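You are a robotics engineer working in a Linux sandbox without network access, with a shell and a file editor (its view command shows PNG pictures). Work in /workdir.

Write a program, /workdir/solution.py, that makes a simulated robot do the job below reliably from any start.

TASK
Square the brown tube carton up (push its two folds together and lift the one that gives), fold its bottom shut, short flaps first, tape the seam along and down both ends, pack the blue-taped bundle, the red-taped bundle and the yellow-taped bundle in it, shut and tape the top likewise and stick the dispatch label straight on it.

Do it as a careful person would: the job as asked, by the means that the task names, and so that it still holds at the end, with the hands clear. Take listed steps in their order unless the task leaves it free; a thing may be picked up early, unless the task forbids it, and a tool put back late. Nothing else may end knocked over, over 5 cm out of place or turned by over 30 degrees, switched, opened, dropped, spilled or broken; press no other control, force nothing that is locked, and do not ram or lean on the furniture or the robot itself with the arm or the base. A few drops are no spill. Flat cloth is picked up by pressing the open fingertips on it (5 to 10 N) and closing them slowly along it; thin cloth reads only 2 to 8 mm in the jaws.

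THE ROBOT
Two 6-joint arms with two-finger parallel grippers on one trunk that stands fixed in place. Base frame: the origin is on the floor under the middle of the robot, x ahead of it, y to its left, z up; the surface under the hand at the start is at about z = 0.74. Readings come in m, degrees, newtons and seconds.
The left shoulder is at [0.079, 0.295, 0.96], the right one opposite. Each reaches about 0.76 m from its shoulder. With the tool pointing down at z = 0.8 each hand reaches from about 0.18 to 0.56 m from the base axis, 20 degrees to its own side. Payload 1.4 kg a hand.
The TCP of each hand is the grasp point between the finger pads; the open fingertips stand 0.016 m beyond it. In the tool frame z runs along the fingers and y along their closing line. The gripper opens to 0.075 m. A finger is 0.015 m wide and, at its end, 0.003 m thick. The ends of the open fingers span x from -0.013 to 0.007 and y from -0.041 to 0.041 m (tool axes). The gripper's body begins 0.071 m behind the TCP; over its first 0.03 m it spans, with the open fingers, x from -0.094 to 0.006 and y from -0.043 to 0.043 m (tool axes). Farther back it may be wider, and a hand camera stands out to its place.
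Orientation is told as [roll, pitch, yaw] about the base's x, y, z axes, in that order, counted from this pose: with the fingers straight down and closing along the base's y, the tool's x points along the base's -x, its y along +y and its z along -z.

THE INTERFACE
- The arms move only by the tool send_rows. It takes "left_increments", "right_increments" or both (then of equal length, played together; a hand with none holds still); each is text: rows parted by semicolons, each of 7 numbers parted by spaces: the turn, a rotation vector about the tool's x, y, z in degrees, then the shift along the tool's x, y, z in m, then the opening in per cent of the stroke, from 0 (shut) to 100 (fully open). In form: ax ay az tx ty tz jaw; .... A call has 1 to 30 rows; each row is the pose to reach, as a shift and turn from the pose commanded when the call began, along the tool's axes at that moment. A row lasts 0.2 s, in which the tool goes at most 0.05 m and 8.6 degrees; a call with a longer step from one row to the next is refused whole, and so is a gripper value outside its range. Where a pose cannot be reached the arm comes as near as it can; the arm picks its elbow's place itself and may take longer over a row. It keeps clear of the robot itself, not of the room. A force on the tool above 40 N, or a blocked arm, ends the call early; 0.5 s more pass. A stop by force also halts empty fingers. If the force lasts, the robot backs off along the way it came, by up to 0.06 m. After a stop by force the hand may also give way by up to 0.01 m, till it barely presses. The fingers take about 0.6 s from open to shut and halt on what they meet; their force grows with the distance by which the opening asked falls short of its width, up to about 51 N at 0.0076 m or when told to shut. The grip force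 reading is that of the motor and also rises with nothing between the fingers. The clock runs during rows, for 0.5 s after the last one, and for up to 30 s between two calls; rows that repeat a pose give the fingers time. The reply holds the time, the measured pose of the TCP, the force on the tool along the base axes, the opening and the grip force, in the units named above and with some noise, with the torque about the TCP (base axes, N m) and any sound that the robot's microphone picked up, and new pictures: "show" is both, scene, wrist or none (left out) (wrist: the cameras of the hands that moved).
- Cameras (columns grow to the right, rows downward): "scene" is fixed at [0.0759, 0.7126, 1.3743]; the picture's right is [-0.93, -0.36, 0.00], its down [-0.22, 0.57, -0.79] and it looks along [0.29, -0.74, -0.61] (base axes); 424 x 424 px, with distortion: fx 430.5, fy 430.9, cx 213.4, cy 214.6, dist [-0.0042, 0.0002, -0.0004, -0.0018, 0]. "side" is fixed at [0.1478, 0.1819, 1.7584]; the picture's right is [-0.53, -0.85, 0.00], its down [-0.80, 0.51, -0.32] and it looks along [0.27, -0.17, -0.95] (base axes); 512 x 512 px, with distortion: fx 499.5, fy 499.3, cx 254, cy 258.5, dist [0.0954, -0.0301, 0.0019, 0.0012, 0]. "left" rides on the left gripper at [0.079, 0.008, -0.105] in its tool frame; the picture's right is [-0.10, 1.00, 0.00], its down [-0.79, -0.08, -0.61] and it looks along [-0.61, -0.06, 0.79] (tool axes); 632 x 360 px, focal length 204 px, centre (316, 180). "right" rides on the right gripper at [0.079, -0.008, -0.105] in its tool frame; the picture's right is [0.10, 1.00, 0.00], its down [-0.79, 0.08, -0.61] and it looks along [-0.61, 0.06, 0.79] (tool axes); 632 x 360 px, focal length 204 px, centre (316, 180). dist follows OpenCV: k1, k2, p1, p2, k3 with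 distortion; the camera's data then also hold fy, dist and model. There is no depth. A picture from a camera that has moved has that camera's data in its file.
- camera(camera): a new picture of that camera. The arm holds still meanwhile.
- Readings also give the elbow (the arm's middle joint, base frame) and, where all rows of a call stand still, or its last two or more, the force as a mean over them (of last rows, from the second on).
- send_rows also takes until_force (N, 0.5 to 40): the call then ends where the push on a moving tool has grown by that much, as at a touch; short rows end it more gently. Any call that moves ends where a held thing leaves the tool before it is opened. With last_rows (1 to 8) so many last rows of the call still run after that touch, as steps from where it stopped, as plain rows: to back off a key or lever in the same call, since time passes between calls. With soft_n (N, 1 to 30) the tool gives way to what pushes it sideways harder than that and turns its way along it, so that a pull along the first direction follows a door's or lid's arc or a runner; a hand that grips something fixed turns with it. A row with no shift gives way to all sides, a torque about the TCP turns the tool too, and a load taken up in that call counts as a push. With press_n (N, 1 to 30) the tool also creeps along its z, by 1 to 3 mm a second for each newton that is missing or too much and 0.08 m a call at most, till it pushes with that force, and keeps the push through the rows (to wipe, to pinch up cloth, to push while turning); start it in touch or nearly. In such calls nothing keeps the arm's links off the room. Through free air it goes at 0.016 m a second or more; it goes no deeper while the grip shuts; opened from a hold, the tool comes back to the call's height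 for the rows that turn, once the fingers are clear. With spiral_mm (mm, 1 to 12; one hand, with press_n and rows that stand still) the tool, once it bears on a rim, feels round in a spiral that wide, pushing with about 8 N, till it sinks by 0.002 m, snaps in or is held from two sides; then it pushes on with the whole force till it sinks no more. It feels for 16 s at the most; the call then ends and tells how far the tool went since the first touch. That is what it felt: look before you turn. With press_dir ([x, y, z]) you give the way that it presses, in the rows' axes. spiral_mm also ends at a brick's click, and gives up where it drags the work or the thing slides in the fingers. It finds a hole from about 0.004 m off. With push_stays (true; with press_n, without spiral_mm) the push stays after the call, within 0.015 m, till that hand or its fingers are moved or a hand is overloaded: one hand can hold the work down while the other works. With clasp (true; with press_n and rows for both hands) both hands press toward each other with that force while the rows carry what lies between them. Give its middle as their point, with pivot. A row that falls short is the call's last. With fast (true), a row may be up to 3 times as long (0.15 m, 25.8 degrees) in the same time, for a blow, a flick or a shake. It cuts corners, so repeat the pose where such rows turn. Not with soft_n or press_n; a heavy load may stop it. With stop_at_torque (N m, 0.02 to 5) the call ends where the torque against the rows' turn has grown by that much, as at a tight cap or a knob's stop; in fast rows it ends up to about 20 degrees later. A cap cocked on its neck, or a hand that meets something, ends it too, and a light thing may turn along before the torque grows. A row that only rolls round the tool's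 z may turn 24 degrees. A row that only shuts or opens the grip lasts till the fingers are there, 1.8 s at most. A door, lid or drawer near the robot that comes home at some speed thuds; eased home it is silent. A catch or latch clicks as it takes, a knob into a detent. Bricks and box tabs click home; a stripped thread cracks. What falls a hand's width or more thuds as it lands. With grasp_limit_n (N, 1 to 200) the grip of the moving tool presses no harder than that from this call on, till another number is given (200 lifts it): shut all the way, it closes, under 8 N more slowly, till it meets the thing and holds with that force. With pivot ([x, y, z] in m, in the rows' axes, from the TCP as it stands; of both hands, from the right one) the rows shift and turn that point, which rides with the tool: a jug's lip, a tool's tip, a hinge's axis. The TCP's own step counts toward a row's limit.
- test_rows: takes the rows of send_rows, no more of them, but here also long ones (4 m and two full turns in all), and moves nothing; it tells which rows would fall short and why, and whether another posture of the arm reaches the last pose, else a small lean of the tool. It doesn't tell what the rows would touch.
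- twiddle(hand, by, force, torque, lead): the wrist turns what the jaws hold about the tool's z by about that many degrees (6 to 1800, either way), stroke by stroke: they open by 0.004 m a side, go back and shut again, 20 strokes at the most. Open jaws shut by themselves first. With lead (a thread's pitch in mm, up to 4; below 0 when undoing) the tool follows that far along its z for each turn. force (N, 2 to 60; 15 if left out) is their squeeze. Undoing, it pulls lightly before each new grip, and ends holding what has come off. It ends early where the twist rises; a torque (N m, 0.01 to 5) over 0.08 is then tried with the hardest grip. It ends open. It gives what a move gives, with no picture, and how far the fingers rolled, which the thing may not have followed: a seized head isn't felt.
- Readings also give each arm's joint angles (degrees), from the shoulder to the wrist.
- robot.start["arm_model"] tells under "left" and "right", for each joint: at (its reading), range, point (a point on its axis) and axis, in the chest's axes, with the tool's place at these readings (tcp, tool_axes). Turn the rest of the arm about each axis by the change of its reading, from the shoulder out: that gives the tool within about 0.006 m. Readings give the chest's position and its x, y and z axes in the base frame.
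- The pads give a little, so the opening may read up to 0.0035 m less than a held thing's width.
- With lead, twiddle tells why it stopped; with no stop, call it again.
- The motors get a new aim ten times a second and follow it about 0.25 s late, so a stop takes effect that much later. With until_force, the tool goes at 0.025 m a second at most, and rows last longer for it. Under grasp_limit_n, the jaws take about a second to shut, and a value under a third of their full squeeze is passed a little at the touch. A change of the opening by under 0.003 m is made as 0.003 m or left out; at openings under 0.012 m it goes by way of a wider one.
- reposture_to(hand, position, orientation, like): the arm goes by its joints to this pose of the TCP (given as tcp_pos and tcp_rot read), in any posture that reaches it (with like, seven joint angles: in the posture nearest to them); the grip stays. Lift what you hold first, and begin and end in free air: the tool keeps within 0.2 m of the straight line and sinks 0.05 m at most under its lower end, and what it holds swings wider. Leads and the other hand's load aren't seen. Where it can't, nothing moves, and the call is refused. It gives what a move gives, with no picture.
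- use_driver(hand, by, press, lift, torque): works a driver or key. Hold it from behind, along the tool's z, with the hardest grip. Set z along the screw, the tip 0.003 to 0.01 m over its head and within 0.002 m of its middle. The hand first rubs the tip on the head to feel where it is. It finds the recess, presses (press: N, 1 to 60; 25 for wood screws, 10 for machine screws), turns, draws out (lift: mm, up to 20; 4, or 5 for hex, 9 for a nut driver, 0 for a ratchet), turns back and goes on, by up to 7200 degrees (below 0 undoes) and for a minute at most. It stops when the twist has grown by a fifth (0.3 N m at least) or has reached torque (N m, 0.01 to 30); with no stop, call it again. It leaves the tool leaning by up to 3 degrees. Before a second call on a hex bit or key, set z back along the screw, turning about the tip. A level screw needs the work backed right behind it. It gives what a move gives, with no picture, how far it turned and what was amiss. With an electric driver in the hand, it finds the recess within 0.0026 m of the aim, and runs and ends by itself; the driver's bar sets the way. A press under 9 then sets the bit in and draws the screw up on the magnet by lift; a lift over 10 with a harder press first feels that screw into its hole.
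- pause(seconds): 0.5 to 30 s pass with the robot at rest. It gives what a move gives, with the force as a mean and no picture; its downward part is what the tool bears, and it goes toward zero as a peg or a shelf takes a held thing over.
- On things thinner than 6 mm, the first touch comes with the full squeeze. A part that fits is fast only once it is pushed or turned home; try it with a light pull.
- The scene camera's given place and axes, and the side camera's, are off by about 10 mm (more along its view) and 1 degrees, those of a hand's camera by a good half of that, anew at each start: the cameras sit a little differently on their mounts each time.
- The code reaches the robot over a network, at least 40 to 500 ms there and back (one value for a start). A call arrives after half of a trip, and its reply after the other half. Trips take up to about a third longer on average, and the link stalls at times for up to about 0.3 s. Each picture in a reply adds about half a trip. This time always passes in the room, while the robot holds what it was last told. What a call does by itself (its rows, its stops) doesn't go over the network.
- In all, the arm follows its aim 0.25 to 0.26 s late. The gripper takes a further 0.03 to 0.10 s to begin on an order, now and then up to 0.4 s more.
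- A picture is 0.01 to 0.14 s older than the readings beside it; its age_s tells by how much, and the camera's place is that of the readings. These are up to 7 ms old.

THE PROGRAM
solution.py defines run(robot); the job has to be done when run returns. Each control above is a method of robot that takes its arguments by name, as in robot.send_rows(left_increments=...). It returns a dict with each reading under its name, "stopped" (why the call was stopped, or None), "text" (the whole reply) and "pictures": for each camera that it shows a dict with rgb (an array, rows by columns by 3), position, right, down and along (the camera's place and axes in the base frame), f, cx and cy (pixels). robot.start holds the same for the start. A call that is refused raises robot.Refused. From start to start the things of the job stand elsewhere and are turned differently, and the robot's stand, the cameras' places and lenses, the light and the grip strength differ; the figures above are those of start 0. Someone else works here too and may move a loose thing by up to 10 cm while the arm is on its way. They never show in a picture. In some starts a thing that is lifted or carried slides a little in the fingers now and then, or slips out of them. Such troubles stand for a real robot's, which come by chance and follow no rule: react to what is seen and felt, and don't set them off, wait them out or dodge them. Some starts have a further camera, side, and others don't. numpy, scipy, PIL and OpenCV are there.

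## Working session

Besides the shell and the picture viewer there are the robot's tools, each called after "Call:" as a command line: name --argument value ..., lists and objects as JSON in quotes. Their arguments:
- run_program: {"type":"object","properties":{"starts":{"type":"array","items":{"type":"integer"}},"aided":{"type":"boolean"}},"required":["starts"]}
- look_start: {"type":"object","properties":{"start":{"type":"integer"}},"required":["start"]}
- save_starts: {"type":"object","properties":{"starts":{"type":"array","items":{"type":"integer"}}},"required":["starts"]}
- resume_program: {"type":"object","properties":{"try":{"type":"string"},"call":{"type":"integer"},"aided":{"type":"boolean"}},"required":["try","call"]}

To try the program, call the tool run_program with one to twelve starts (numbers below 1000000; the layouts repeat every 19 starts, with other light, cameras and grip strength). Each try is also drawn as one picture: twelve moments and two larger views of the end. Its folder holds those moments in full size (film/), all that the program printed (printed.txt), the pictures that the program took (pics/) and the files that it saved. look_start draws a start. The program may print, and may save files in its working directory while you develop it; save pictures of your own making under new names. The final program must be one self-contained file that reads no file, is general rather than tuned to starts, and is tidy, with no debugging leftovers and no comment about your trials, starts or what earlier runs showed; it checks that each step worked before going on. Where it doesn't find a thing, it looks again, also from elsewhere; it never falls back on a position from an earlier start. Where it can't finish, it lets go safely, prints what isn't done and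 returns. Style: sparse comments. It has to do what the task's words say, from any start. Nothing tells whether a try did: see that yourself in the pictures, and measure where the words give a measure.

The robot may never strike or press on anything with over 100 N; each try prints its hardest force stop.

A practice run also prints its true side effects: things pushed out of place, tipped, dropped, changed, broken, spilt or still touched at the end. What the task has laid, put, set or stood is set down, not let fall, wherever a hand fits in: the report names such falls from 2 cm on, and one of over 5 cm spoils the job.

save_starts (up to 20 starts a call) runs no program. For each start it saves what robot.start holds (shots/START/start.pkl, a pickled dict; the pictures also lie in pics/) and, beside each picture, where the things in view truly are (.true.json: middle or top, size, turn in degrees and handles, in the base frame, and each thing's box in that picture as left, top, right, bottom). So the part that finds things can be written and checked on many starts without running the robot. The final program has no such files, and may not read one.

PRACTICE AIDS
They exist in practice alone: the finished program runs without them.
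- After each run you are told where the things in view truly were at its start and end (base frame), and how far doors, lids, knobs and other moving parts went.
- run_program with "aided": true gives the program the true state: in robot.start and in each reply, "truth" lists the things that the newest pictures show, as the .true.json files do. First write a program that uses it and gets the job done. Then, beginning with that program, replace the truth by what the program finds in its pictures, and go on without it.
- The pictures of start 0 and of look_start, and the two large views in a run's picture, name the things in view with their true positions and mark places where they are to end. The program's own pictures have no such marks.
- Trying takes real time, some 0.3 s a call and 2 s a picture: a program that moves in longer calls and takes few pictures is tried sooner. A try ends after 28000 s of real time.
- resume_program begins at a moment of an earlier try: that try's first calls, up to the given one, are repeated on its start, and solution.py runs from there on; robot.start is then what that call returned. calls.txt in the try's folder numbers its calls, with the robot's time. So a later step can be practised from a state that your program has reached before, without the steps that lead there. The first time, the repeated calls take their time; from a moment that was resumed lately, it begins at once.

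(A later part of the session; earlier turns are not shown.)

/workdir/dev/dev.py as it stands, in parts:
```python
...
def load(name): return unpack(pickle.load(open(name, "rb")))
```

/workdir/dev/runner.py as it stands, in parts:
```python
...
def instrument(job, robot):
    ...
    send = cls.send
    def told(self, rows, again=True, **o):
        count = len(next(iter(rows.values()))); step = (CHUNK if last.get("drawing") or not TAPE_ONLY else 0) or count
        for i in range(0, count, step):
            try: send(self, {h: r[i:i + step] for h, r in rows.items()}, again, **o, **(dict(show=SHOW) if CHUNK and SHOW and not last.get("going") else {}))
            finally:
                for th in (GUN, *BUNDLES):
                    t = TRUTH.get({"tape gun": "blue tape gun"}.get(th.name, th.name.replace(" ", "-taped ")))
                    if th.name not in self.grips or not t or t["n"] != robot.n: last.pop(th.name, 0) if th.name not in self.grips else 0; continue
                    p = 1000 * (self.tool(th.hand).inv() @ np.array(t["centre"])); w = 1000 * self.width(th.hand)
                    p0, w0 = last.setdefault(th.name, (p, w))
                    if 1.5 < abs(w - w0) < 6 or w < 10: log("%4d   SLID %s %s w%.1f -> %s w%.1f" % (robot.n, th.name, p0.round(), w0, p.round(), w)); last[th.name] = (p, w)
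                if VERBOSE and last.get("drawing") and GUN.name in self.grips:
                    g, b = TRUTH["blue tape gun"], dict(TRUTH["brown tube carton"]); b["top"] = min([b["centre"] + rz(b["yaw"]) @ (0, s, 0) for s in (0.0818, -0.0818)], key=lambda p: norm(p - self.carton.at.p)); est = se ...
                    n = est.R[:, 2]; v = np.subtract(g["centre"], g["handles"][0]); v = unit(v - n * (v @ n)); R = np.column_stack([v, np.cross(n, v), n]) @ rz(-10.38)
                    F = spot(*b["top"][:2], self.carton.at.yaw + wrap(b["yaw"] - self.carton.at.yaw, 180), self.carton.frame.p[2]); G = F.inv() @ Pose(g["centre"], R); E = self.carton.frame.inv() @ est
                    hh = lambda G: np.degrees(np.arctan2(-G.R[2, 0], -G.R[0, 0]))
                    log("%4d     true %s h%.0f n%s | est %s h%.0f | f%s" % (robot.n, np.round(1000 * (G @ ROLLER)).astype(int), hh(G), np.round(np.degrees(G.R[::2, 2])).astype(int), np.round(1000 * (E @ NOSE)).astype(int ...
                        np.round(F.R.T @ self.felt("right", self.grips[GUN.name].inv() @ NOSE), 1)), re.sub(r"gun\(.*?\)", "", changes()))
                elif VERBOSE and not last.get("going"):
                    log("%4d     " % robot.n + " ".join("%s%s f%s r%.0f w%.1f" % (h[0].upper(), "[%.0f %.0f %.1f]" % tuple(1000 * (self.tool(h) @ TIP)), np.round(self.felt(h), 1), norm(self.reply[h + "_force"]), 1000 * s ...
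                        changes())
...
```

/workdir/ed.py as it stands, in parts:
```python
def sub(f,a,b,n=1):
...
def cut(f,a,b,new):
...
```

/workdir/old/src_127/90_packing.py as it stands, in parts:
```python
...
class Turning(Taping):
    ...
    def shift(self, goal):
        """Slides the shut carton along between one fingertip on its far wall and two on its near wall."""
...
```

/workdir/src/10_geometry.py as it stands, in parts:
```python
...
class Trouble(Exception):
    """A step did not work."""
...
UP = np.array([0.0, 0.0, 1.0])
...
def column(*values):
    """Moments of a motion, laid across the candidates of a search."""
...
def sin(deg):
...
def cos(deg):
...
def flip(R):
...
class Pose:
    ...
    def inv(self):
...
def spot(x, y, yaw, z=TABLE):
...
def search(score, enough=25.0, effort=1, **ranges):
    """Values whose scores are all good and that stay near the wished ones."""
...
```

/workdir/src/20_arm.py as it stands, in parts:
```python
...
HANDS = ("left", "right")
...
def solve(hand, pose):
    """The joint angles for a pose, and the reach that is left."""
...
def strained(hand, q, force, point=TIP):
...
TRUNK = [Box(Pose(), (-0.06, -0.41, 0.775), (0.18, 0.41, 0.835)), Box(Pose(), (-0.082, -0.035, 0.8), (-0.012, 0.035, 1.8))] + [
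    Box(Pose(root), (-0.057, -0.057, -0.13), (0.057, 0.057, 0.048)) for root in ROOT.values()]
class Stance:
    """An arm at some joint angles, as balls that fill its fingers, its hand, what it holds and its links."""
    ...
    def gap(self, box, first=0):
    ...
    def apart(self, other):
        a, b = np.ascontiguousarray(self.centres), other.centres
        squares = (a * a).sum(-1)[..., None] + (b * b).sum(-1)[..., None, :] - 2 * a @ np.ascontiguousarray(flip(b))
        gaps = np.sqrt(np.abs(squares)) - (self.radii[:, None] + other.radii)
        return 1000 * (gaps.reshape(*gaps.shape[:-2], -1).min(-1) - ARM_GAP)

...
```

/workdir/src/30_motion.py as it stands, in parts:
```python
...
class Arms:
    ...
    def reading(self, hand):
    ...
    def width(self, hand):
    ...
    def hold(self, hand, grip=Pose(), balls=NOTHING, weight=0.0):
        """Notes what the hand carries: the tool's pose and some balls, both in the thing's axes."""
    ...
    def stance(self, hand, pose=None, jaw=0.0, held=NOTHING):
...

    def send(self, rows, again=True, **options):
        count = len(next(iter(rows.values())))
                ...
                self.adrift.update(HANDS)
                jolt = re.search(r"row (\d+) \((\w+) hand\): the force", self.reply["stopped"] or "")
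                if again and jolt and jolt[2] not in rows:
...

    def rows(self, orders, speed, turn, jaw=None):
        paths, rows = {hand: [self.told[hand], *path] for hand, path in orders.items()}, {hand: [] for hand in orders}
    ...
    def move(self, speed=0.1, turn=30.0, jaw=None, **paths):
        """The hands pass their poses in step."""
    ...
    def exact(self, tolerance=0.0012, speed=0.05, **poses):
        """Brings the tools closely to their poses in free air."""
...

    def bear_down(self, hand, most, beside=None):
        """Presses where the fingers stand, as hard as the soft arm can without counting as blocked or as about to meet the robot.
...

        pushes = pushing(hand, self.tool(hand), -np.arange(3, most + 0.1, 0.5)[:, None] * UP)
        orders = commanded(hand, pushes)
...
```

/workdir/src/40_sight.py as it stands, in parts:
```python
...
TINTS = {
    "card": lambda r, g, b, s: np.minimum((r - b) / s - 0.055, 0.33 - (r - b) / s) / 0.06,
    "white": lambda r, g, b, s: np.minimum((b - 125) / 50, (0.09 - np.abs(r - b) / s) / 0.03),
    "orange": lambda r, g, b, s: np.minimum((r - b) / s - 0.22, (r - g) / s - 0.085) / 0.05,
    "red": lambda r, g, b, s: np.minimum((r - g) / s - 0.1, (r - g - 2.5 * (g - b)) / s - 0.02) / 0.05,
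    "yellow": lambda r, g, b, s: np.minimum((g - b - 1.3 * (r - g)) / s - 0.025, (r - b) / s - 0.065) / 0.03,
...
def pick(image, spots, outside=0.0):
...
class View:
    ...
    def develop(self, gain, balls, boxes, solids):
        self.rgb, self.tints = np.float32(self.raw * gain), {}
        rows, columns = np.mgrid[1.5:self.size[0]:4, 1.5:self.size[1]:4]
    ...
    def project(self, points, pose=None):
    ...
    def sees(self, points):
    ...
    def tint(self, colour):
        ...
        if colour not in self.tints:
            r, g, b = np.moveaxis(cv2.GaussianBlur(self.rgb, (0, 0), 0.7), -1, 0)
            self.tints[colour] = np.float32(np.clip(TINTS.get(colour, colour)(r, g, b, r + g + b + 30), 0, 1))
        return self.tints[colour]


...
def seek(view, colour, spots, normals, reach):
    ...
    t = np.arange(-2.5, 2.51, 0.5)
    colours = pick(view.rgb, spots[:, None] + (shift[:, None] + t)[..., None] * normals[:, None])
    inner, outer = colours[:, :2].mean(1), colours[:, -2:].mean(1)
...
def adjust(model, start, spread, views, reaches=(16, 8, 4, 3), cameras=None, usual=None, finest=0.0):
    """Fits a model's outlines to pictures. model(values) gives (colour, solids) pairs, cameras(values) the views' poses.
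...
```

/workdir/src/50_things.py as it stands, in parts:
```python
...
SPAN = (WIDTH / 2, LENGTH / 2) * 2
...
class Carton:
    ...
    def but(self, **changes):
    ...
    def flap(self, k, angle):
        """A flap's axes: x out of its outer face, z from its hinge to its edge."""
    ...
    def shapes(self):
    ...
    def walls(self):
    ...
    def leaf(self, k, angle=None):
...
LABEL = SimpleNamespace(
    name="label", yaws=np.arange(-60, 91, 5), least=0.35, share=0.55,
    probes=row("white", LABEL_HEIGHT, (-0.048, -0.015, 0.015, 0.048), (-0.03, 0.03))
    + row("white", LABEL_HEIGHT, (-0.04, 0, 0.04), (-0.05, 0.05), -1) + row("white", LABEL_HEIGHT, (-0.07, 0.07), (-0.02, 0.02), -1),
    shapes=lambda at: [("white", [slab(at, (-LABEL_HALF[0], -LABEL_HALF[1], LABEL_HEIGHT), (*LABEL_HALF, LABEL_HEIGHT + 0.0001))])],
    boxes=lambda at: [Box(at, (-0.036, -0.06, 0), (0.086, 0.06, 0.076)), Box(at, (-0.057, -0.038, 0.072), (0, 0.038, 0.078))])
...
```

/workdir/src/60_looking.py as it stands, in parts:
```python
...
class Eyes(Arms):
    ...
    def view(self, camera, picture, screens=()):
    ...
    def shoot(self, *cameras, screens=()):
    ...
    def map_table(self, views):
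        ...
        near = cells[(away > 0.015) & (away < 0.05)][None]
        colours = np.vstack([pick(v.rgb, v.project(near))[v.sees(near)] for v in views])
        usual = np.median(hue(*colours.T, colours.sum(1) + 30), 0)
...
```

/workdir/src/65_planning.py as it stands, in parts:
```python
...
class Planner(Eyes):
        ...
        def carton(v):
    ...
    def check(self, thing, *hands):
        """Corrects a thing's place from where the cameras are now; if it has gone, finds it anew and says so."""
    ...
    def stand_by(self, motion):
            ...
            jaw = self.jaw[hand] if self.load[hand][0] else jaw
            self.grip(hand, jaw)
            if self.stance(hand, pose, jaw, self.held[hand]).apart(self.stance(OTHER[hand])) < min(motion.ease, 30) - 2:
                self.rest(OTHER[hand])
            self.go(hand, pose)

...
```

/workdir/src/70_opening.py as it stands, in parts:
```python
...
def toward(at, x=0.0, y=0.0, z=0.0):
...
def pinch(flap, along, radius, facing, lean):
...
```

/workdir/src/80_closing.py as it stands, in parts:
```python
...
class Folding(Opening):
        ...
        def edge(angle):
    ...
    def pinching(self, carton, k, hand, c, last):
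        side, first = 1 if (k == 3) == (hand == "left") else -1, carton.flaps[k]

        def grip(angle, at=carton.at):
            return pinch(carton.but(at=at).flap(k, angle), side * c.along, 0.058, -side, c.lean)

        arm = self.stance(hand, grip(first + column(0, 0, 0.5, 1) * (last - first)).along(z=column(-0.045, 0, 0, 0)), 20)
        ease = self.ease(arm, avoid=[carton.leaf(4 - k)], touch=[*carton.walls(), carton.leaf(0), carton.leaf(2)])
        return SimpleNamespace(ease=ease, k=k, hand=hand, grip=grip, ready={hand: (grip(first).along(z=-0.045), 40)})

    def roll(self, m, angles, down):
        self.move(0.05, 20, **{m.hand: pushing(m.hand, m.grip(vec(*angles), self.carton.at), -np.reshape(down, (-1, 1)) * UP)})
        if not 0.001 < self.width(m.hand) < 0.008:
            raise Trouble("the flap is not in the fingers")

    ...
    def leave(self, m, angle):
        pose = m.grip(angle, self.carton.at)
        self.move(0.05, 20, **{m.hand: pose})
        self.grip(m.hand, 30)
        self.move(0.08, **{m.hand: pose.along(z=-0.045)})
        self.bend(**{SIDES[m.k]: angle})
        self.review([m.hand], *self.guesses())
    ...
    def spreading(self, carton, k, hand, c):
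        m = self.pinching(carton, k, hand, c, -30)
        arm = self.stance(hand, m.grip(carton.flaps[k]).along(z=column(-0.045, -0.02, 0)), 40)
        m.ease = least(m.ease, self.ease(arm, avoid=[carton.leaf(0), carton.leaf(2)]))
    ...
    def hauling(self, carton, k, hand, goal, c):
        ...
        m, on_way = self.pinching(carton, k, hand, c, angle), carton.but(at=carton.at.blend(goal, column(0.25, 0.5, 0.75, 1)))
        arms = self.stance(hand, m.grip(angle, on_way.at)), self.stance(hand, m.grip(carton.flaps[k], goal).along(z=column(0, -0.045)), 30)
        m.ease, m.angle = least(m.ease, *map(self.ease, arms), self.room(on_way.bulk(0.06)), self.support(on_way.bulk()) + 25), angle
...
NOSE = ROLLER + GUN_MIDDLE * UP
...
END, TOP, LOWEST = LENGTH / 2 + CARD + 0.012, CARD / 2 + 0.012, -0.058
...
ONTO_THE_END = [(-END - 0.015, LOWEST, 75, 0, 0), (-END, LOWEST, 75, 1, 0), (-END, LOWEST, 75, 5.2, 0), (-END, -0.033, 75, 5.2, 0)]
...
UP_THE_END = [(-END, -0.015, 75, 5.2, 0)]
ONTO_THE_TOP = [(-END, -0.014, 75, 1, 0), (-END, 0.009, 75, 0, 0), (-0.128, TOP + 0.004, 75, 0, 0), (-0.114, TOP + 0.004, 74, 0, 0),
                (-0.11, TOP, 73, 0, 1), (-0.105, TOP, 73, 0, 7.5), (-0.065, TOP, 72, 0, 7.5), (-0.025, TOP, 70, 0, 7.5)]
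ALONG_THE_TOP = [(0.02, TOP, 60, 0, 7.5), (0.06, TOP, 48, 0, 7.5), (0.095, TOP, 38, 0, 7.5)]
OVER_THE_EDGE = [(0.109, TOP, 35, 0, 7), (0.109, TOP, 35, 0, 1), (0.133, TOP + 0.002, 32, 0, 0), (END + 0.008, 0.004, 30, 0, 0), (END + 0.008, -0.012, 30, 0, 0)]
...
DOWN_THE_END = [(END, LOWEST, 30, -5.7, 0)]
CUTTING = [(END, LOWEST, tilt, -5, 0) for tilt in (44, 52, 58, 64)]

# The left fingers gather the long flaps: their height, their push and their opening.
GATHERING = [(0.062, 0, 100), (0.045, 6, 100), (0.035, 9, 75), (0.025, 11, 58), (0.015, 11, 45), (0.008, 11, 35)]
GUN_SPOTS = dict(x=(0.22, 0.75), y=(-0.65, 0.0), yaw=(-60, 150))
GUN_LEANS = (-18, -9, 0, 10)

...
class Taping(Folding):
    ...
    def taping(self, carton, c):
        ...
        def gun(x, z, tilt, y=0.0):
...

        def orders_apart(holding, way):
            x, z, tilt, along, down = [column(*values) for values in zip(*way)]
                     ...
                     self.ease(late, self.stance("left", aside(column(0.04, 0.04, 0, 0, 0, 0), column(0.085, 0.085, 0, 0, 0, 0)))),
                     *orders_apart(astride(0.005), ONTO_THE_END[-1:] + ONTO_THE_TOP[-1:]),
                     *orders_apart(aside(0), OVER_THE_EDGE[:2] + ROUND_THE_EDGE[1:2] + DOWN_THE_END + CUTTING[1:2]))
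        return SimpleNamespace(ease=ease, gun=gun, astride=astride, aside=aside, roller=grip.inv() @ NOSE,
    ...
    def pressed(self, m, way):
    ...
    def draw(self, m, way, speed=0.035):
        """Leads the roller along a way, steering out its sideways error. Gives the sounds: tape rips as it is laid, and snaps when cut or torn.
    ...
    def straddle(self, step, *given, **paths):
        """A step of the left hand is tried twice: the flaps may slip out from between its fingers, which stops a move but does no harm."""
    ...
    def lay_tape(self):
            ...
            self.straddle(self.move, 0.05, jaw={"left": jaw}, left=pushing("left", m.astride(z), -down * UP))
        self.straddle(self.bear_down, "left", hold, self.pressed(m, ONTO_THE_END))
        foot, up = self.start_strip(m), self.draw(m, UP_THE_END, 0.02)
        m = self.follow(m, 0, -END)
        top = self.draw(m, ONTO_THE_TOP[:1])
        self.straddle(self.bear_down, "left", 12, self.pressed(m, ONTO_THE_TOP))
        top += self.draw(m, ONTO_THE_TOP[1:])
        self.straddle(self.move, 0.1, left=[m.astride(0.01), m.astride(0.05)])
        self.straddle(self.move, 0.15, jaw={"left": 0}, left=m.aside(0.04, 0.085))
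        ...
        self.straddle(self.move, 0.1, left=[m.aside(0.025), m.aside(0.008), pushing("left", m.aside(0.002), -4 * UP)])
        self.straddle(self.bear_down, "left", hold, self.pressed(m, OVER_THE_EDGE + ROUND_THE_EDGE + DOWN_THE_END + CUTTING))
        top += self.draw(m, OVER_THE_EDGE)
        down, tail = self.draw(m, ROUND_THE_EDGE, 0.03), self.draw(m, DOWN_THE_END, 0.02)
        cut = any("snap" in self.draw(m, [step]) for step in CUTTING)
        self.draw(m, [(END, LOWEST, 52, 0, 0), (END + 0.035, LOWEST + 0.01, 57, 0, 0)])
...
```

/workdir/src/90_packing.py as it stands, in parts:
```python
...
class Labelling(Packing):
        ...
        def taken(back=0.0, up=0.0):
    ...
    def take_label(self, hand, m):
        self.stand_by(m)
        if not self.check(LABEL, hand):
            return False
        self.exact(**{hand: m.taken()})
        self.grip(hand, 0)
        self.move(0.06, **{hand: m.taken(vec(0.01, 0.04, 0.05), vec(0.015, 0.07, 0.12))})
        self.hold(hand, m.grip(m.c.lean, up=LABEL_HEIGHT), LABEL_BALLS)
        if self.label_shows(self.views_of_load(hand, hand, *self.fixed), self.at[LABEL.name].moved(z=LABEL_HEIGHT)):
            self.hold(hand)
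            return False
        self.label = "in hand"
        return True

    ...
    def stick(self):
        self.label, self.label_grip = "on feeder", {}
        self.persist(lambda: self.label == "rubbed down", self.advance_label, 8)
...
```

View /workdir/v/m.png

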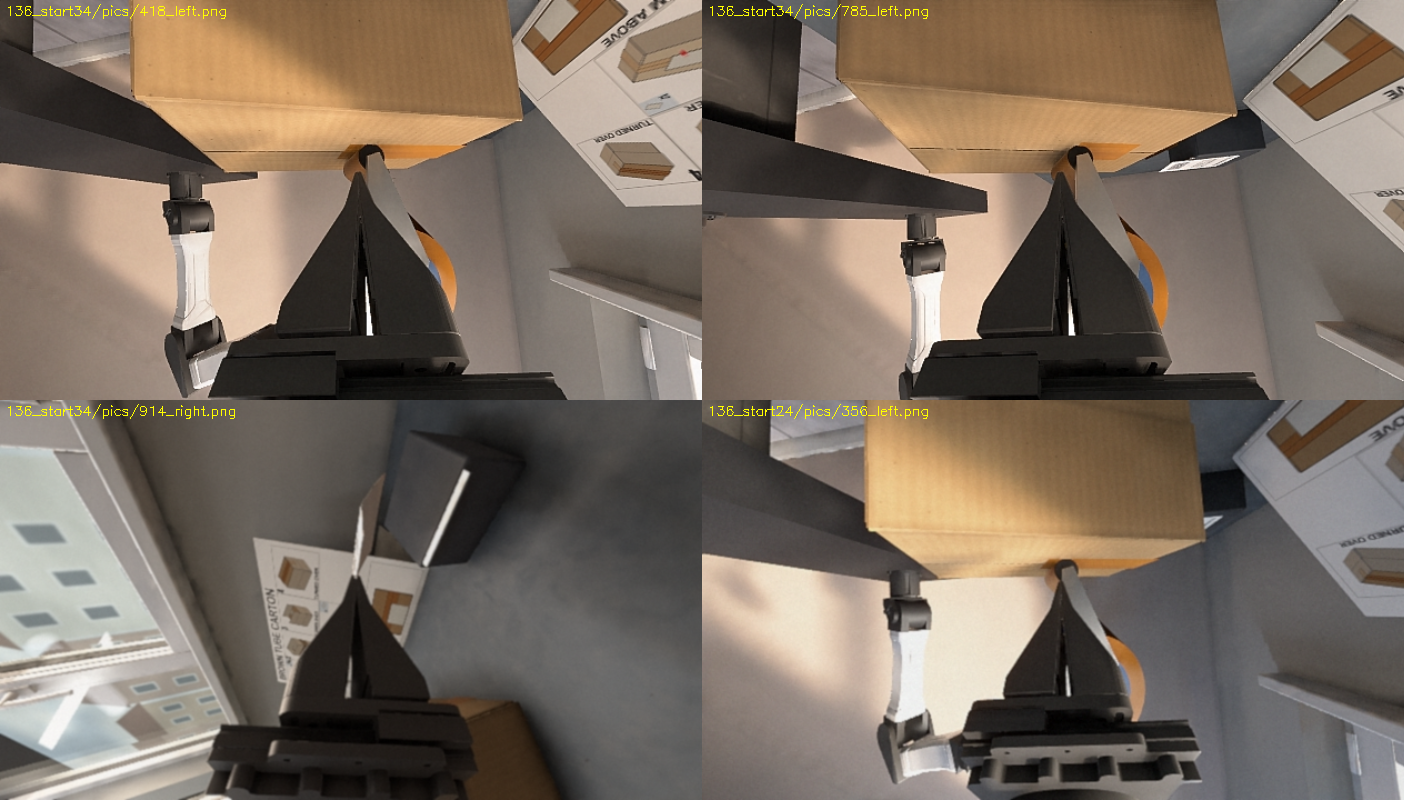

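```bash
cd /workdir && ./rg 136_start33 136 156 190; ./rg 136_start33 195 204 190 | grep -v plan; ./rg 136_start33 252 260 190| grep -v plan; echo; ./rg 136_start34 143 156 190; echo; ./rg 136_start32 142 158 190
```

```text
 136 R[432 -169 813.4] f[0.1 3.8 2.3] r6 w30.4 car(319 73 743 -87) bt-2 ft-3 lt5 lw26 rt3
 137 L[474 85 803.5] f[0.4 -0.2 -0.8] r3 w0.0 car(316 95 755 -87) ft-1 lt2 lw14
 138 R[443 -215 801.6] f[-0.5 -0.9 0.7] r2 w30.1 car(315 95 742 -87) lw3 rt1
 142 inspect True L(0.317 0.091 -87.1) c4 f[1 2 1 1] share [0.94] n 481 true(0.315 0.095 0.742 -87.0)
 142 OPEN_UP t=310
 142 plan squaring 1 [left_tilt=-0.00206 left_camera=-1 right_tilt=-0.0242 right_camera=0.912 lean=30] 0.4s
 142 SQUARE t=310
 142 plan squaring 1 [left_tilt=-0.00206 left_camera=-1 right_tilt=-0.0242 right_camera=0.912 lean=30] 0.4s
 144 R[442 -215 802.6] f[-0.1 -0.6 0.4] r1 w45.0 
 149 inspect True L(0.317 0.093 -87.3) c3 f[-1 4 0 4] share [0.83] n 374 true(0.315 0.095 0.742 -87.0)
 150 L[309 221 747.2] f[0.1 -0.7 -1.] r3 w0.0 R[329 -178 753.8] f[-0.2 0.3 -0.9] r2 w45.0 rb0
 151 L[312 223 748.8] f[0.3 -0. -0.] r3 w0.0 
 152 L[310 229 735.9] f[-0.1 -1. -4.1] r6 w0.0 
 153 L[311 226 736.5] f[0.1 -4.3 -0.] r5 w0.0 R[326 -97 861.8] f[-0.1 4.9 -2.8] r5 w45.8 car(316 108 756 -87) lw35
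 <154 stopped in row 22 (right hand): the held thing left the tool
 154 L[310 230 737.0] f[0. 0. 0.] r1 w0.0 R[316 22 894.3] f[0. 0. 0.] r1 w44.6 car(313 111 743 -89) lw98
 154 TROUBLE in move: a move was cut short (stopped in row 22 (right hand): the he
 195 L[459 94 739.7] f[0.1 -0.3 0.2] r3 w0.0 
 196 L[456 94 740.6] f[-0.2 -0.4 -0.5] r7 w0.0 car(320 94 742 -89)
 197 L[456 95 736.3] f[-0.4 -0.1 -3.] r6 w0.0 
 198 L[456 95 734.5] f[-0.7 -0.4 -11.6] r12 w0.0 
 199 R[428 -181 752.0] f[0.1 0.2 -0.6] r3 w30.1 
 200 R[428 -169 751.7] f[0.3 0.5 -0.7] r2 w30.1 
 201 R[421 -142 816.4] f[0. 1.6 2.] r6 w30.7 bt-0 fb2 ft-4 lt6 lw29
 <202 stopped in row 8 (right hand): the held thing left the tool
 202 L[469 94 754.6] f[0. 0. 0.] r0 w0.0 car(317 98 745 -89) ft-1 lt2
 202 TROUBLE in move: a move was cut short (stopped in row 8 (right hand): the hel
 202 FREE_HANDS t=451
 204 L[471 95 776.6] f[0.4 0.7 3.1] r2 w0.0 
 252 L[452 92 740.9] f[-0.2 -0.2 0.] r5 w0.0 car(316 90 742 -87)
 253 L[451 94 736.0] f[-0.4 0. -2.7] r4 w0.0 
 254 L[451 93 734.9] f[-0.7 -0.4 -11.9] r11 w0.0 
 255 R[430 -183 751.6] f[0.5 0.7 -0.8] r2 w30.1 
 256 R[430 -171 751.0] f[0.2 0.5 -0.7] r3 w30.1 
 257 R[424 -141 818.8] f[-0.7 0.8 2.] r7 w30.7 ft-4 lt6 lw30
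 258 L[471 94 803.2] f[0.3 -0.1 -0.3] r1 w0.0 car(313 92 743 -87) ft-1 lt2
 <259 stopped in row 1 (right hand): the held thing left the tool
 259 R[424 -140 820.8] f[0. 0. 0.] r1 w30.1 
 259 TROUBLE in move: a move was cut short (stopped in row 1 (right hand): the hel
 259 FREE_HANDS t=574

 143 inspect True L(0.468 -0.057 -101.3) c3 f[-5 3 0 4] share [0.9] n 583 true(0.477 -0.050 0.742 -100.0)
 143 OPEN_UP t=317
 143 plan squaring 12 [left_tilt=5.23 left_camera=-1 right_tilt=0.618 right_camera=0.857 lean=30] 0.4s
 143 SQUARE t=317
 143 plan squaring 12 [left_tilt=5.23 left_camera=-1 right_tilt=0.618 right_camera=0.857 lean=30] 0.4s
 145 R[315 -346 801.1] f[-0. -1. 1.2] r2 w45.1 rt-0
 150 inspect True L(0.467 -0.056 -101.4) c4 f[-3 2 -2 6] share [0.96] n 569 true(0.477 -0.050 0.742 -100.0)
 151 L[493 68 749.4] f[0. -0.9 -1.5] r2 w0.0 R[414 -322 758.0] f[-0. 0.5 -0.9] r3 w45.1 
 152 L[490 77 733.7] f[0.3 -1.1 -5.5] r5 w0.0 
 153 L[488 71 735.5] f[-0.9 -4.3 -1.8] r6 w0.0 R[428 -240 864.2] f[0.8 3.9 -2.] r5 w45.5 car(478 -36 754 -100) lw37
 <154 stopped in row 4 (right hand): the held thing left the tool
 154 L[489 74 735.4] f[0. 0. 0.] r2 w0.0 R[430 -231 879.2] f[0. 0. 0.] r2 w44.8 car(478 -35 758 -100) lw40
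 154 TROUBLE in move: a move was cut short (stopped in row 4 (right hand): the hel

 142 inspect True L(0.334 0.087 -86.0) c6 f[3 -1 0 7] share [0.99] n 498 true(0.348 0.070 0.742 -89.0)
 142 OPEN_UP t=280
 142 plan squaring 11 [left_tilt=2.91 left_camera=-0.25 right_tilt=-0.0349 right_camera=0.289 lean=30] 0.4s
 142 SQUARE t=280
 142 plan squaring 11 [left_tilt=2.91 left_camera=-0.25 right_tilt=-0.0349 right_camera=0.289 lean=30] 0.4s
 144 R[461 -208 801.5] f[-0.4 -1. 0.7] r1 w44.9 
 149 inspect True L(0.333 0.087 -85.8) c5 f[3 -2 -1 5] share [0.87] n 535 true(0.338 0.084 0.742 -87.0)
 150 L[322 217 748.2] f[0.1 -1.4 -2.4] r3 w0.0 R[351 -184 755.8] f[-0.1 1. -2.2] r2 w44.9 car(338 84 742 -87) rb-0
 151 L[318 221 737.5] f[0.4 -1.7 -6.4] r7 w0.0 
 152 L[318 219 738.5] f[0.9 -5.5 -2.9] r5 w0.0 R[347 -99 864.1] f[-0.5 3.3 -1.4] r7 w45.2 car(338 93 751 -86) lw42
 153 L[317 224 737.9] f[2. -5.7 -4.1] r4 w0.0 R[333 60 877.4] f[0.1 0.3 -3.4] r2 w44.9 car(338 97 743 -87) lw118
 154 R[335 58 876.8] f[0. -1.2 -3.7] r6 w44.9 
 155 L[317 283 785.0] f[0.1 1.4 0.8] r1 w0.0 
 157 R[341 -27 945.2] f[0.1 -0.5 1.2] r3 w44.9 car(337 91 742 -87) lw79
```

```bash
cd /workdir && cat > e1.py <<'E'
from ed import *
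sub('20','''        squares = (a * a).sum(-1)[..., None] + (b * b).sum(-1)[..., None, :] - 2 * a @ np.ascontiguousarray(flip(b))
        gaps = np.sqrt(np.abs(squares)) - (self.radii[:, None] + other.radii)
''','''        gaps = -2 * a @ np.ascontiguousarray(flip(b))
        gaps += (a * a).sum(-1)[..., None] + 1e-6
        gaps += (b * b).sum(-1)[..., None, :]
        np.sqrt(gaps, out=gaps)
        gaps -= self.radii[:, None] + other.radii
''')
sub('40','self.rgb, self.tints = np.float32(self.raw * gain), {}','self.gain, self.tints = np.float32(gain), {}')
sub('40','''            r, g, b = np.moveaxis(cv2.GaussianBlur(self.rgb, (0, 0), 0.7), -1, 0)
            self.tints[colour] = np.float32(np.clip(TINTS.get(colour, colour)(r, g, b, r + g + b + 30), 0, 1))
        return self.tints[colour]
''','''            r, g, b = np.moveaxis(cv2.GaussianBlur(self.raw * self.gain, (0, 0), 0.7), -1, 0)
            self.tints[colour] = np.uint8(255 * np.clip(TINTS.get(colour, colour)(r, g, b, r + g + b + 30), 0, 1))
        return self.tints[colour] / np.float32(255)
''')
sub('40','colours = pick(view.rgb, spots[:, None] + (shift[:, None] + t)[..., None] * normals[:, None])','colours = pick(view.raw, spots[:, None] + (shift[:, None] + t)[..., None] * normals[:, None]) * view.gain')
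sub('60','pick(v.rgb, v.project(near))[v.sees(near)] for','pick(v.raw, v.project(near))[v.sees(near)] * v.gain for')
# stops that do no harm
cut('30','                jolt = re.search(','    def rows(self','''                stop = re.search(r"row (\\d+) \\((\\w+) hand\\): the (force|held thing)", self.reply["stopped"] or "")
                if again and stop and (stop[2] not in rows if stop[3] == "force" else self.jaw[stop[2]] > 20):
                    return self.carry_on({hand: todo[first + int(stop[1]) - 1:] for hand, todo in rows.items()}, again - 1, **options)
                raise Trouble("a move was cut short (%s)" % (self.reply["stopped"] or "out of reach"))

    def carry_on(self, rows, again, **options):
        """A jolt on a hand that holds something down, or card that slips from open fingers, relaxes both arms; they take their orders up again."""
        orders = {hand: [rows[hand][0][0] if hand in rows else self.told[hand]] for hand in HANDS}
        self.told = {hand: self.reading(hand) for hand in HANDS}
        self.send(self.rows(orders, 0.06, 20), again)
        self.send(rows, again, **options)

''')
sub('30','def send(self, rows, again=True, **options):','def send(self, rows, again=2, **options):')
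E
cat ed.py; ./py e1.py; grep -n "\.rgb" src/*.py dev/*.py *.py | cut -c1-140; cat dry.py | head -70; cat t3.py
```

```text
def sub(f,a,b,n=1):
    f=[g for g in __import__('glob').glob('/workdir/src/%s*'%f)][0] if f.isdigit() else f
    s=open(f).read(); assert a in s,(f,a); open(f,'w').write(s.replace(a,b) if n==0 else s.replace(a,b,n))
def cut(f,a,b,new):
    f=[g for g in __import__('glob').glob('/workdir/src/%s*'%f)][0] if f.isdigit() else f
    s=open(f).read(); i=s.index(a); j=s.index(b,i+1) if b else len(s); open(f,'w').write(s[:i]+new+s[j:])
dev/runner.py:19:        im = np.uint8(np.clip(v.rgb[..., ::-1], 0, 255)).copy()
col.py:16:        ch=(v.rgb[...,0]-v.rgb[...,2])/(v.rgb.sum(2)+30); a=inner&(ch>0.12); b=ring&(ch<0.05)
col.py:17:        if a.sum()>1500 and b.sum()>1500: rows.append((n,k in HANDS,*np.median(v.rgb[a],0),np.median(ch[a]),*np.median(v.rgb[b],0)
e1.py:10:sub('40','self.rgb, self.tints = np.float32(self.raw * gain), {}','self.gain, self.tints = np.float32(gain), {}')
e1.py:11:sub('40','''            r, g, b = np.moveaxis(cv2.GaussianBlur(self.rgb, (0, 0), 0.7), -1, 0)
e1.py:18:sub('40','colours = pick(view.rgb, spots[:, None] + (shift[:, None] + t)[..., None] * normals[:, None])','colours = pick(view.raw, 
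e1.py:19:sub('60','pick(v.rgb, v.project(near))[v.sees(near)] for','pick(v.raw, v.project(near))[v.sees(near)] * v.gain for')
fing.py:8:        v=View(p,M); v.centre-=0.5; L=np.log(cv2.GaussianBlur(v.rgb.mean(2),(0,0),0.7)+10); ref=np.median(L[150:215,275:355]); v.m
fing.py:22:    n,h,v,M=V[k]; v.pose=M.moved(X[k]); im=cv2.resize(np.uint8(v.rgb[140:240,225:405,::-1]),None,fx=2.5,fy=2.5); sol=fingers(g); 
ins.py:17:    im=np.uint8(np.clip(v.rgb[...,::-1],0,255)).copy()
lib.py:8:    im=np.uint8(np.clip(v.rgb[...,::-1],0,255)).copy()
solution.py:620:        self.rgb, self.tints = np.float32(self.raw * gain), {}
solution.py:667:            r, g, b = np.moveaxis(cv2.GaussianBlur(self.rgb, (0, 0), 0.7), -1, 0)
solution.py:739:    colours = pick(view.rgb, spots[:, None] + (shift[:, None] + t)[..., None] * normals[:, None])
solution.py:1119:        colours = np.vstack([pick(v.rgb, v.project(near))[v.sees(near)] for v in views])
solution.py:2525:        im = np.uint8(np.clip(v.rgb[..., ::-1], 0, 255)).copy()
study.py:22:    im=np.uint8(v.rgb[...,::-1]).copy(); im[v.hidden(0.4)>0]//=2
"""offline: plans only, truth layouts"""
from lib import *
from lay import layout
GUNS={0:(0.343,-0.448,5),3:(0.772,-0.074,50),10:(0.343,-0.498,5),11:(0.736,-0.109,50),12:(0.343,-0.598,5),14:(0.343,-0.478,5),15:(0.493,-0.498,5),16:(0.493,-0.498,5),17:(0.393,-0.498,5)}
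def world(k,cls):
    job=cls(Fake(start_of(k))); T={n:list(v.values())[0] for n,v in layout(k).items()}
    g=T.get('blue tape gun'); g=(*g['centre'][:2],g['yaw']) if g else GUNS[k]; job.note(GUN,g); F=spot(g[0],g[1],g[2]-5)
    for b in BUNDLES: t=T[b.name.replace(' ','-taped ')]; job.note(b,(*t['centre'][:2],t['yaw']+90))
    t=T['dispatch label']; job.note(LABEL,(*t['centre'][:2],t['yaw']+90))
    t=T.get('leaflet'); L=spot(*t['centre'][:2],t['yaw']+90) if t and t['centre'][0]>0.3 else F.along(0.32,0.5); L=L.along(-0.096); job.note(LEAFLET,(*L.p[:2],L.yaw))
    job.table=Box(F,(-0.21,-0.23,-1),(0.42,0.82,1)); job.boxes['walls']=[Box(F,(0.4,-2,-1),(1,2,1)),Box(F,(-2,-2,-1),(2,-0.21,1))]
    cells=PLAN+UP*TABLE; m=np.uint8((job.table.distance(cells)<0.005)|(Box(F,(-0.6,0.82,-1),(0.42,1.4,1)).distance(cells)<0.005)&(PLAN[...,0]>0.19))
    job.footing=CELL*(cv2.distanceTransform(m,cv2.DIST_L2,3)-cv2.distanceTransform(1-m,cv2.DIST_L2,3))
    t=T['brown tube carton']; job.place(Lying(spot(*t['centre'][:2],t['yaw']),2)); return job
def cs(c): return ' '.join('%s=%.3g'%(k,v) for k,v in vars(c).items() if k!='ease')
def sp(P): return '(%.2f %.2f %.0f)'%(*P.p[:2],P.yaw)
def parked(job,out):
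    for b in sorted(BUNDLES,key=lambda b:-norm(job.at[b.name].p-job.carton.at.p)):
        m=job.best(job.taking,job.at[b.name],b); goal=job.parking_place(b,m.grip)
        if goal: job.note(b,(*goal.p[:2],goal.yaw)); out.append('%s %.0f l%.0f>%s'%(b.name[0],m.ease,m.c.lean,sp(goal)))
        else: out.append('%s stays %s'%(b.name[0],[int(np.min(x)) for x in job.parking(job.at[b.name],b,m.grip)]))
PARAMS=0
def why(job,method,*given,c=None,below=15):
    """names the low scores of a plan"""
    c=c or job.best(method,*given).c; found=[]; n=[0]; cls=type(job)
    def add(name,s):
        s=np.ravel(s)
        if s.min()<below: found.append('%d:%s@%d=%.0f'%(n[0],name,s.argmin(),s.min()))
    def ball(s,b,first=0):
        d=b.distance(s.centres[...,first:-3,:])-s.radii[first:-3]; return first+d.reshape(-1,d.shape[-1]).min(0).argmin()
    def ease(*st,beside=None,touch=(),avoid=(),without=()):
        n[0]+=1
        for o in (*st[1:],beside):
            if o: add('apart',st[0].apart(o))
        for s in st:
            h=s.hand[0].upper(); q=s.q-job.offset[s.hand]; lim=np.minimum(q-LOW,HIGH-q)
            add(h+'q%d'%(1+lim.reshape(-1,6).min(0).argmin()),5+3*lim.min(-1)); add(h+'reach',4+1500*s.reach)
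            for name,g in job.boxes.items():
                if name not in ('carton',*without):
                    for i,b in enumerate(g): add('%s.%d-%s%d'%(h,ball(s,b),name.split()[0],i),s.gap(b))
            for i,b in enumerate(avoid): add('%s.%d-avoid%d'%(h,ball(s,b),i),s.gap(b))
            for i,b in enumerate((TABLE_TOP,*touch)): add('%s.%d-%s'%(h,ball(s,b,FINGERS),'touch%d'%(i-1) if i else 'table'),s.gap(b,FINGERS))
        return cls.ease(job,*st,beside=beside,touch=touch,avoid=avoid,without=without)
    def room(box,without=()):
        n[0]+=1; keep=job.boxes
        for name,g in keep.items():
            if name not in ('carton',*without): job.boxes={name:g}; add('room-'+name.split()[0],cls.room(job,box))
        job.boxes=keep; return cls.room(job,box,without)
    def support(box): add('support',15+cls.support(job,box)); return cls.support(job,box)
    job.ease,job.room,job.support=ease,room,support
    try: m=method(*given,c)
    finally: del job.ease,job.room,job.support
    return '%s %.0f %s%s'%(method.__name__,np.min(m.ease),'[%s] '%cs(c) if PARAMS else '',' '.join(sorted(found,key=lambda f:float(f.split('=')[1]))[:4]))
def resumed(run,call,cls=None):
    """the job as it stood at a checkpoint"""
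    k=int(run.split('start')[1]); job=(cls or Labelling)(Fake(start_of(k%19))); job.__dict__.update(load('runs/%s/ck_%d.pkl'%(run,call)))
    job.reply=dict(job.reply)
    for h in HANDS: job.reply[h+'_tcp_pos']=job.told[h].p; job.reply[h+'_tcp_rot']=Rotation.from_matrix(job.told[h].R@DOWN.T).as_euler('xyz',degrees=True)
    return job
def views_of(job,path):
    out=[]
    for d in load(path):
        v=object.__new__(View); v.__dict__.update(d); out.append(job.develop(v))
    return out
from dry import *
from multiprocessing import Pool
class Dry(Labelling):
    def say(s,name,method,*given,**r):
        m=s.best(method,*given,**r); s.out.append('%s %.0f'%(name,m.ease))
        if m.ease<LOWEST: s.out.append('{'+why(s,method,*given,c=m.c)+'}')
        if m.ease<-7: raise Trouble('no room')
        return m
    def free_hands(s): raise KeyError('stuck')
    def slide(s,goal): s.say('slide'+sp(goal),s.sliding,s.carton,goal); s.place(s.carton.but(at=goal))
    def crack(s): s.say('crack',s.cracking,s.carton); s.cracked=True
    def square(s): s.say('sq',s.squaring,s.carton); s.place(s.carton.but(corner=88))
    def stand(s,hand,goal):
        s.say('stand'+hand[0]+sp(goal),s.standing,s.carton,hand,goal); s.place(Carton(goal,90,(0,0,0,5) if s.carton.sealed else (0,5,0,0),s.carton.sealed))
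    def crease(s,k): s.say('cr',s.creasing,s.carton,k); s.bend(**{SIDES[k]:52})
    def trap(s): s.say('trap',s.trapping,s.carton); s.bend(left=86,right=86,far=32)
    def roll_in(s,k,h): s.say('roll'+h[0],s.rolling,s.carton,k,h); s.bend(**{SIDES[k]:30})
    def haul(s,k,h,goal): s.say('haul%d%s'%(k,h[0])+sp(goal),s.hauling,s.carton,k,h,goal); s.place(s.carton.but(at=goal))
    def spread(s,k,h): s.say('spread%d'%k+h[0],s.spreading,s.carton,k,h); s.bend(**{SIDES[k]:-5})
    def flatten(s): s.say('flat',s.flattening,s.carton); s.bend(near=50,far=50)
    def turn_gun(s,goal): s.homes.setdefault(GUN.name,s.at[GUN.name]); s.say('gun'+sp(goal),s.turning,s.at[GUN.name],goal); s.note(GUN,(*goal.p[:2],goal.yaw))
    def lift(s,th,method,*g,**r): s.lean=s.say('lift',method,s.at[th.name],*g,**r).c.lean
    def lay_tape(s): s.say('tape',s.taping,s.carton,lean=s.lean); s.place(s.carton.but(flaps=SHUT)); s.strip_whole=True
    def topple(s): s.place(s.say('topple',s.toppling,s.carton).lying)
    def put_in(s,b,slot): s.say('take',s.taking,s.at[b.name],b,lean=(0,0,0)); slot or s.say('pack',s.packing,s.carton); s.packed.append(b.name); del s.boxes[b.name]
    def take_label(s,hand,m): s.say('label'+hand[0],s.labelling,s.carton,hand); return True
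    def lay_label(s,hand,m): s.label='laid'
    def wipe(s,place): s.say('wipe',s.wiping,s.carton,max(HANDS,key=lambda h:s.best(s.wiping,s.carton,h,place).ease),place); s.label='rubbed down'
    def rest(s,*a): pass
    def stick(s): s.label,s.label_grip="on feeder",{}; s.persist(lambda: s.label=="rubbed down",s.advance_label,8)
def one(k):
    t=time.time(); job=world(k,Dry); job.out=[]; parked(job,[])
    try:
        job.square_up(); job.stand_up(); job.close(); job.turn_over(); job.stand_up(job.packing); job.pack(); job.close(); job.stick(); job.finish()
    except KeyError: job.out.append('STUCK')
    o=job.out
    if SHORT: o=[x for x in o if x[0]=='{' or x=='STUCK' or '(' in x and SHORT<2 or float(x.split()[-1])<6]
    return '%d: '%k+' '.join(o)+' %.0fs'%(time.time()-t)
import os
LOWEST=int(os.environ.get('LOW',0)); SHORT=int(os.environ.get('SHORT',2))
if __name__=='__main__':
    for s in Pool(2).imap(one,[int(a) for a in sys.argv[1:]] or range(19)): print(s,flush=True)
```

```bash
cd /workdir && cat > e1.py <<'E'
from ed import *
sub('dev/runner.py','np.clip(v.rgb[..., ::-1], 0, 255)','np.clip((v.raw * v.gain)[..., ::-1], 0, 255)')
sub('dev/runner.py','def told(self, rows, again=True, **o)','def told(self, rows, again=2, **o)')
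for f in ('ins.py','lib.py'): sub(f,'v.rgb[...,::-1]','(v.raw*v.gain)[...,::-1]')
cut('80','''        side, first = 1 if (k == 3)''','    def roll(self','''        side, first = 1 if (k == 3) == (hand == "left") else -1, carton.flaps[k]
        astride = np.clip((SPAN[k] + 0.012 - c.along - 0.045 * sin(c.lean)) / 0.008, 0, 1)
        rise = astride * np.maximum(0, 0.037 - 0.045 * cos(c.lean))

        def grip(angle, at=carton.at, off=0.0):
            """Right off, the fingers are past the flap's end or else over its edge."""
            return pinch(carton.but(at=at).flap(k, angle), side * c.along, 0.058 + off * rise, -side, c.lean).along(z=-0.045 * off)

        arm = self.stance(hand, grip(first + column(0, 0, 0.5, 1) * (last - first), off=column(1, 0, 0, 0)), 20)
        ease = self.ease(arm, avoid=[carton.leaf(4 - k)], touch=[*carton.walls(), carton.leaf(0), carton.leaf(2)])
        return SimpleNamespace(ease=ease, k=k, hand=hand, grip=grip, ready={hand: (grip(first, off=1), 40)})

''')
sub('80','''        pose = m.grip(angle, self.carton.at)
        self.move(0.05, 20, **{m.hand: pose})
        self.grip(m.hand, 30)
        self.move(0.08, **{m.hand: pose.along(z=-0.045)})
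''','''        self.move(0.05, 20, **{m.hand: m.grip(angle, self.carton.at)})
        self.grip(m.hand, 30)
        self.move(0.08, **{m.hand: m.grip(angle, self.carton.at, 1)})
''')
sub('80','m.grip(carton.flaps[k]).along(z=column(-0.045, -0.02, 0)), 40)','m.grip(carton.flaps[k], off=column(1, 0.5, 0)), 40)')
sub('80','m.grip(carton.flaps[k], goal).along(z=column(0, -0.045)), 30)','m.grip(carton.flaps[k], goal, column(0, 1)), 30)')
sub('65','''            self.grip(hand, jaw)
            if self.stance(hand, pose''','''            self.grip(hand, jaw)
            if not jaw and not self.load[hand][0] and self.width(hand) > 0.0015:
                raise Trouble("the fingers have caught on something")
            if self.stance(hand, pose''')
# holding against the roller
sub('30','def bear_down(self, hand, most, beside=None):','def bear_down(self, hand, most, beside=None, slant=0.0):')
sub('30','-np.arange(3, most + 0.1, 0.5)[:, None] * UP)','np.arange(3, most + 0.1, 0.5)[:, None] * (slant - UP))')
cut('80','        def orders_apart(holding, way):','        early = ','''        def orders_apart(holding, way, slant):
            x, z, tilt, along, down = [column(*values) for values in zip(*way)]
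            right = strained("right", solve("right", gun(x, z, tilt))[0], toward(carton.at, along, 0, -down), usual.inv() @ NOSE)
            left = Stance("left", strained("left", solve("left", holding)[0], column(8, 16)[..., None, None] * toward(carton.at, slant, 0, -1)), 35)
            return *Stance("right", right, 29).apart(left), *left.gap(TRUNK[0])

''')
sub('80','''orders_apart(astride(0.005), ONTO_THE_END[-1:] + ONTO_THE_TOP[-1:]),''','''orders_apart(astride(0.005), ONTO_THE_END[-1:] + ONTO_THE_TOP[-1:], 0),''')
sub('80','''DOWN_THE_END + CUTTING[1:2]))''','''DOWN_THE_END + CUTTING[1:2], BRACE))''')
sub('80','''self.straddle(self.bear_down, "left", hold, self.pressed(m, ONTO_THE_END))''','''self.straddle(self.bear_down, "left", hold, self.pressed(m, ONTO_THE_END), toward(self.carton.at, -BRACE))''')
sub('80','''ROUND_THE_EDGE + DOWN_THE_END + CUTTING))
''','''ROUND_THE_EDGE + DOWN_THE_END + CUTTING), toward(self.carton.at, BRACE))
''')
sub('80','''# The left fingers gather the long flaps: their height, their push and their opening.
''','''# The left fingers gather the long flaps: their height, their push and their opening. They brace a share of their push against the roller's.
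''')
sub('80','''(0.008, 11, 35)]
''','''(0.008, 11, 35)]
BRACE = 0.13
''')
E
./py e1.py; grep -n "self.trim\|off_seam" src/80*.py | cut -c1-170
```

```text
303:        y = np.where(np.hypot(along, down) > 2, *self.trim[::-1]) - self.off_seam
323:            error = (self.carton.frame.inv() @ self.tool("right") @ m.roller)[1] + self.off_seam
324:            self.trim[int(np.hypot(*step[3:]) > 2)] -= np.clip(0.6 * error, -0.006, 0.006)
355:        seen = self.off_seam
356:        for self.off_seam in (seen, seen + 0.009, seen - 0.009):
368:        self.off_seam, self.trim, self.stops = self.sight_gun(), np.zeros(2), 0
```

```bash
cd /workdir && cat > e1.py <<'E'
from ed import *
cut('80','ONTO_THE_TOP = [','ALONG_THE_TOP','''ABOVE_THE_TOP = [(-END, -0.014, 75, 1, 0), (-END, 0.009, 75, 0, 0), (-0.128, TOP + 0.004, 75, 0, 0), (-0.114, TOP + 0.004, 74, 0, 0)]
ONTO_THE_TOP = [(-0.11, TOP, 73, 0, 1), (-0.105, TOP, 73, 0, 7.5), (-0.065, TOP, 72, 0, 7.5), (-0.025, TOP, 70, 0, 7.5)]
''')
sub('80','''for tilt in (44, 52, 58, 64)]
''','''for tilt in (44, 52, 58, 64)]

# The joints' friction sets the roller this far aside where it turns toward the top or the last end.
DRIFT = 0.0045
''')
sub('80','''        top = self.draw(m, ONTO_THE_TOP[:1])
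        self.straddle(self.bear_down, "left", 12, self.pressed(m, ONTO_THE_TOP))
        top += self.draw(m, ONTO_THE_TOP[1:])
''','''        top = self.draw(m, ABOVE_THE_TOP[:1])
        self.straddle(self.bear_down, "left", 12, self.pressed(m, ABOVE_THE_TOP + ONTO_THE_TOP))
        top += self.draw(m, ABOVE_THE_TOP[1:])
        self.trim -= DRIFT
        top += self.draw(m, ONTO_THE_TOP)
''')
sub('80','''        top += self.draw(m, OVER_THE_EDGE)
''','''        top += self.draw(m, OVER_THE_EDGE)
        self.trim[0] -= DRIFT
''')
sub('90','''        if not self.check(LABEL, hand):
            return False
        self.exact(**{hand: m.taken()})
''','''        if not self.check(LABEL, hand):
            return False
        at = self.at[LABEL.name]
        seen = adjust(lambda v: LABEL.shapes(at @ spot(*v)), np.zeros(4), (0.008, 0.008, 2, 0.006), self.shoot(hand), (8, 4, 3))
        self.at[LABEL.name] = at @ spot(*seen.values)
        self.exact(**{hand: m.taken(-self.deeper)})
''')
sub('90','''            self.hold(hand)
            return False
        self.label = "in hand"''','''            self.hold(hand)
            self.deeper = (self.deeper + 0.005) % 0.02
            return False
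        self.label = "in hand"''')
sub('90','''self.label, self.label_grip = "on feeder", {}''','''self.label, self.label_grip, self.deeper = "on feeder", {}, 0.0''')
sub('t3.py','''s.label,s.label_grip="on feeder",{}''','''s.label,s.label_grip,s.deeper="on feeder",{},0''')
E
./py e1.py; cp -r src old/src_137a; python3 go.py 'FROM9' 136_start23 715 'job.tape()' 136_start24 266 'job.tape()' 136_start34 324 'job.tape()' 136_start29 613 'FROM2' 136_start33 102; ls runs/136_start23/ck_715.pkl; (time LOW=0 SHORT=2 ./py t3.py 10 2) 2>&1 | cut -c1-900
```

```text
runs/136_start23/ck_715.pkl
10:  115s
2:  103s

real	1m55.568s
user	3m31.222s
sys	0m1.008s
```

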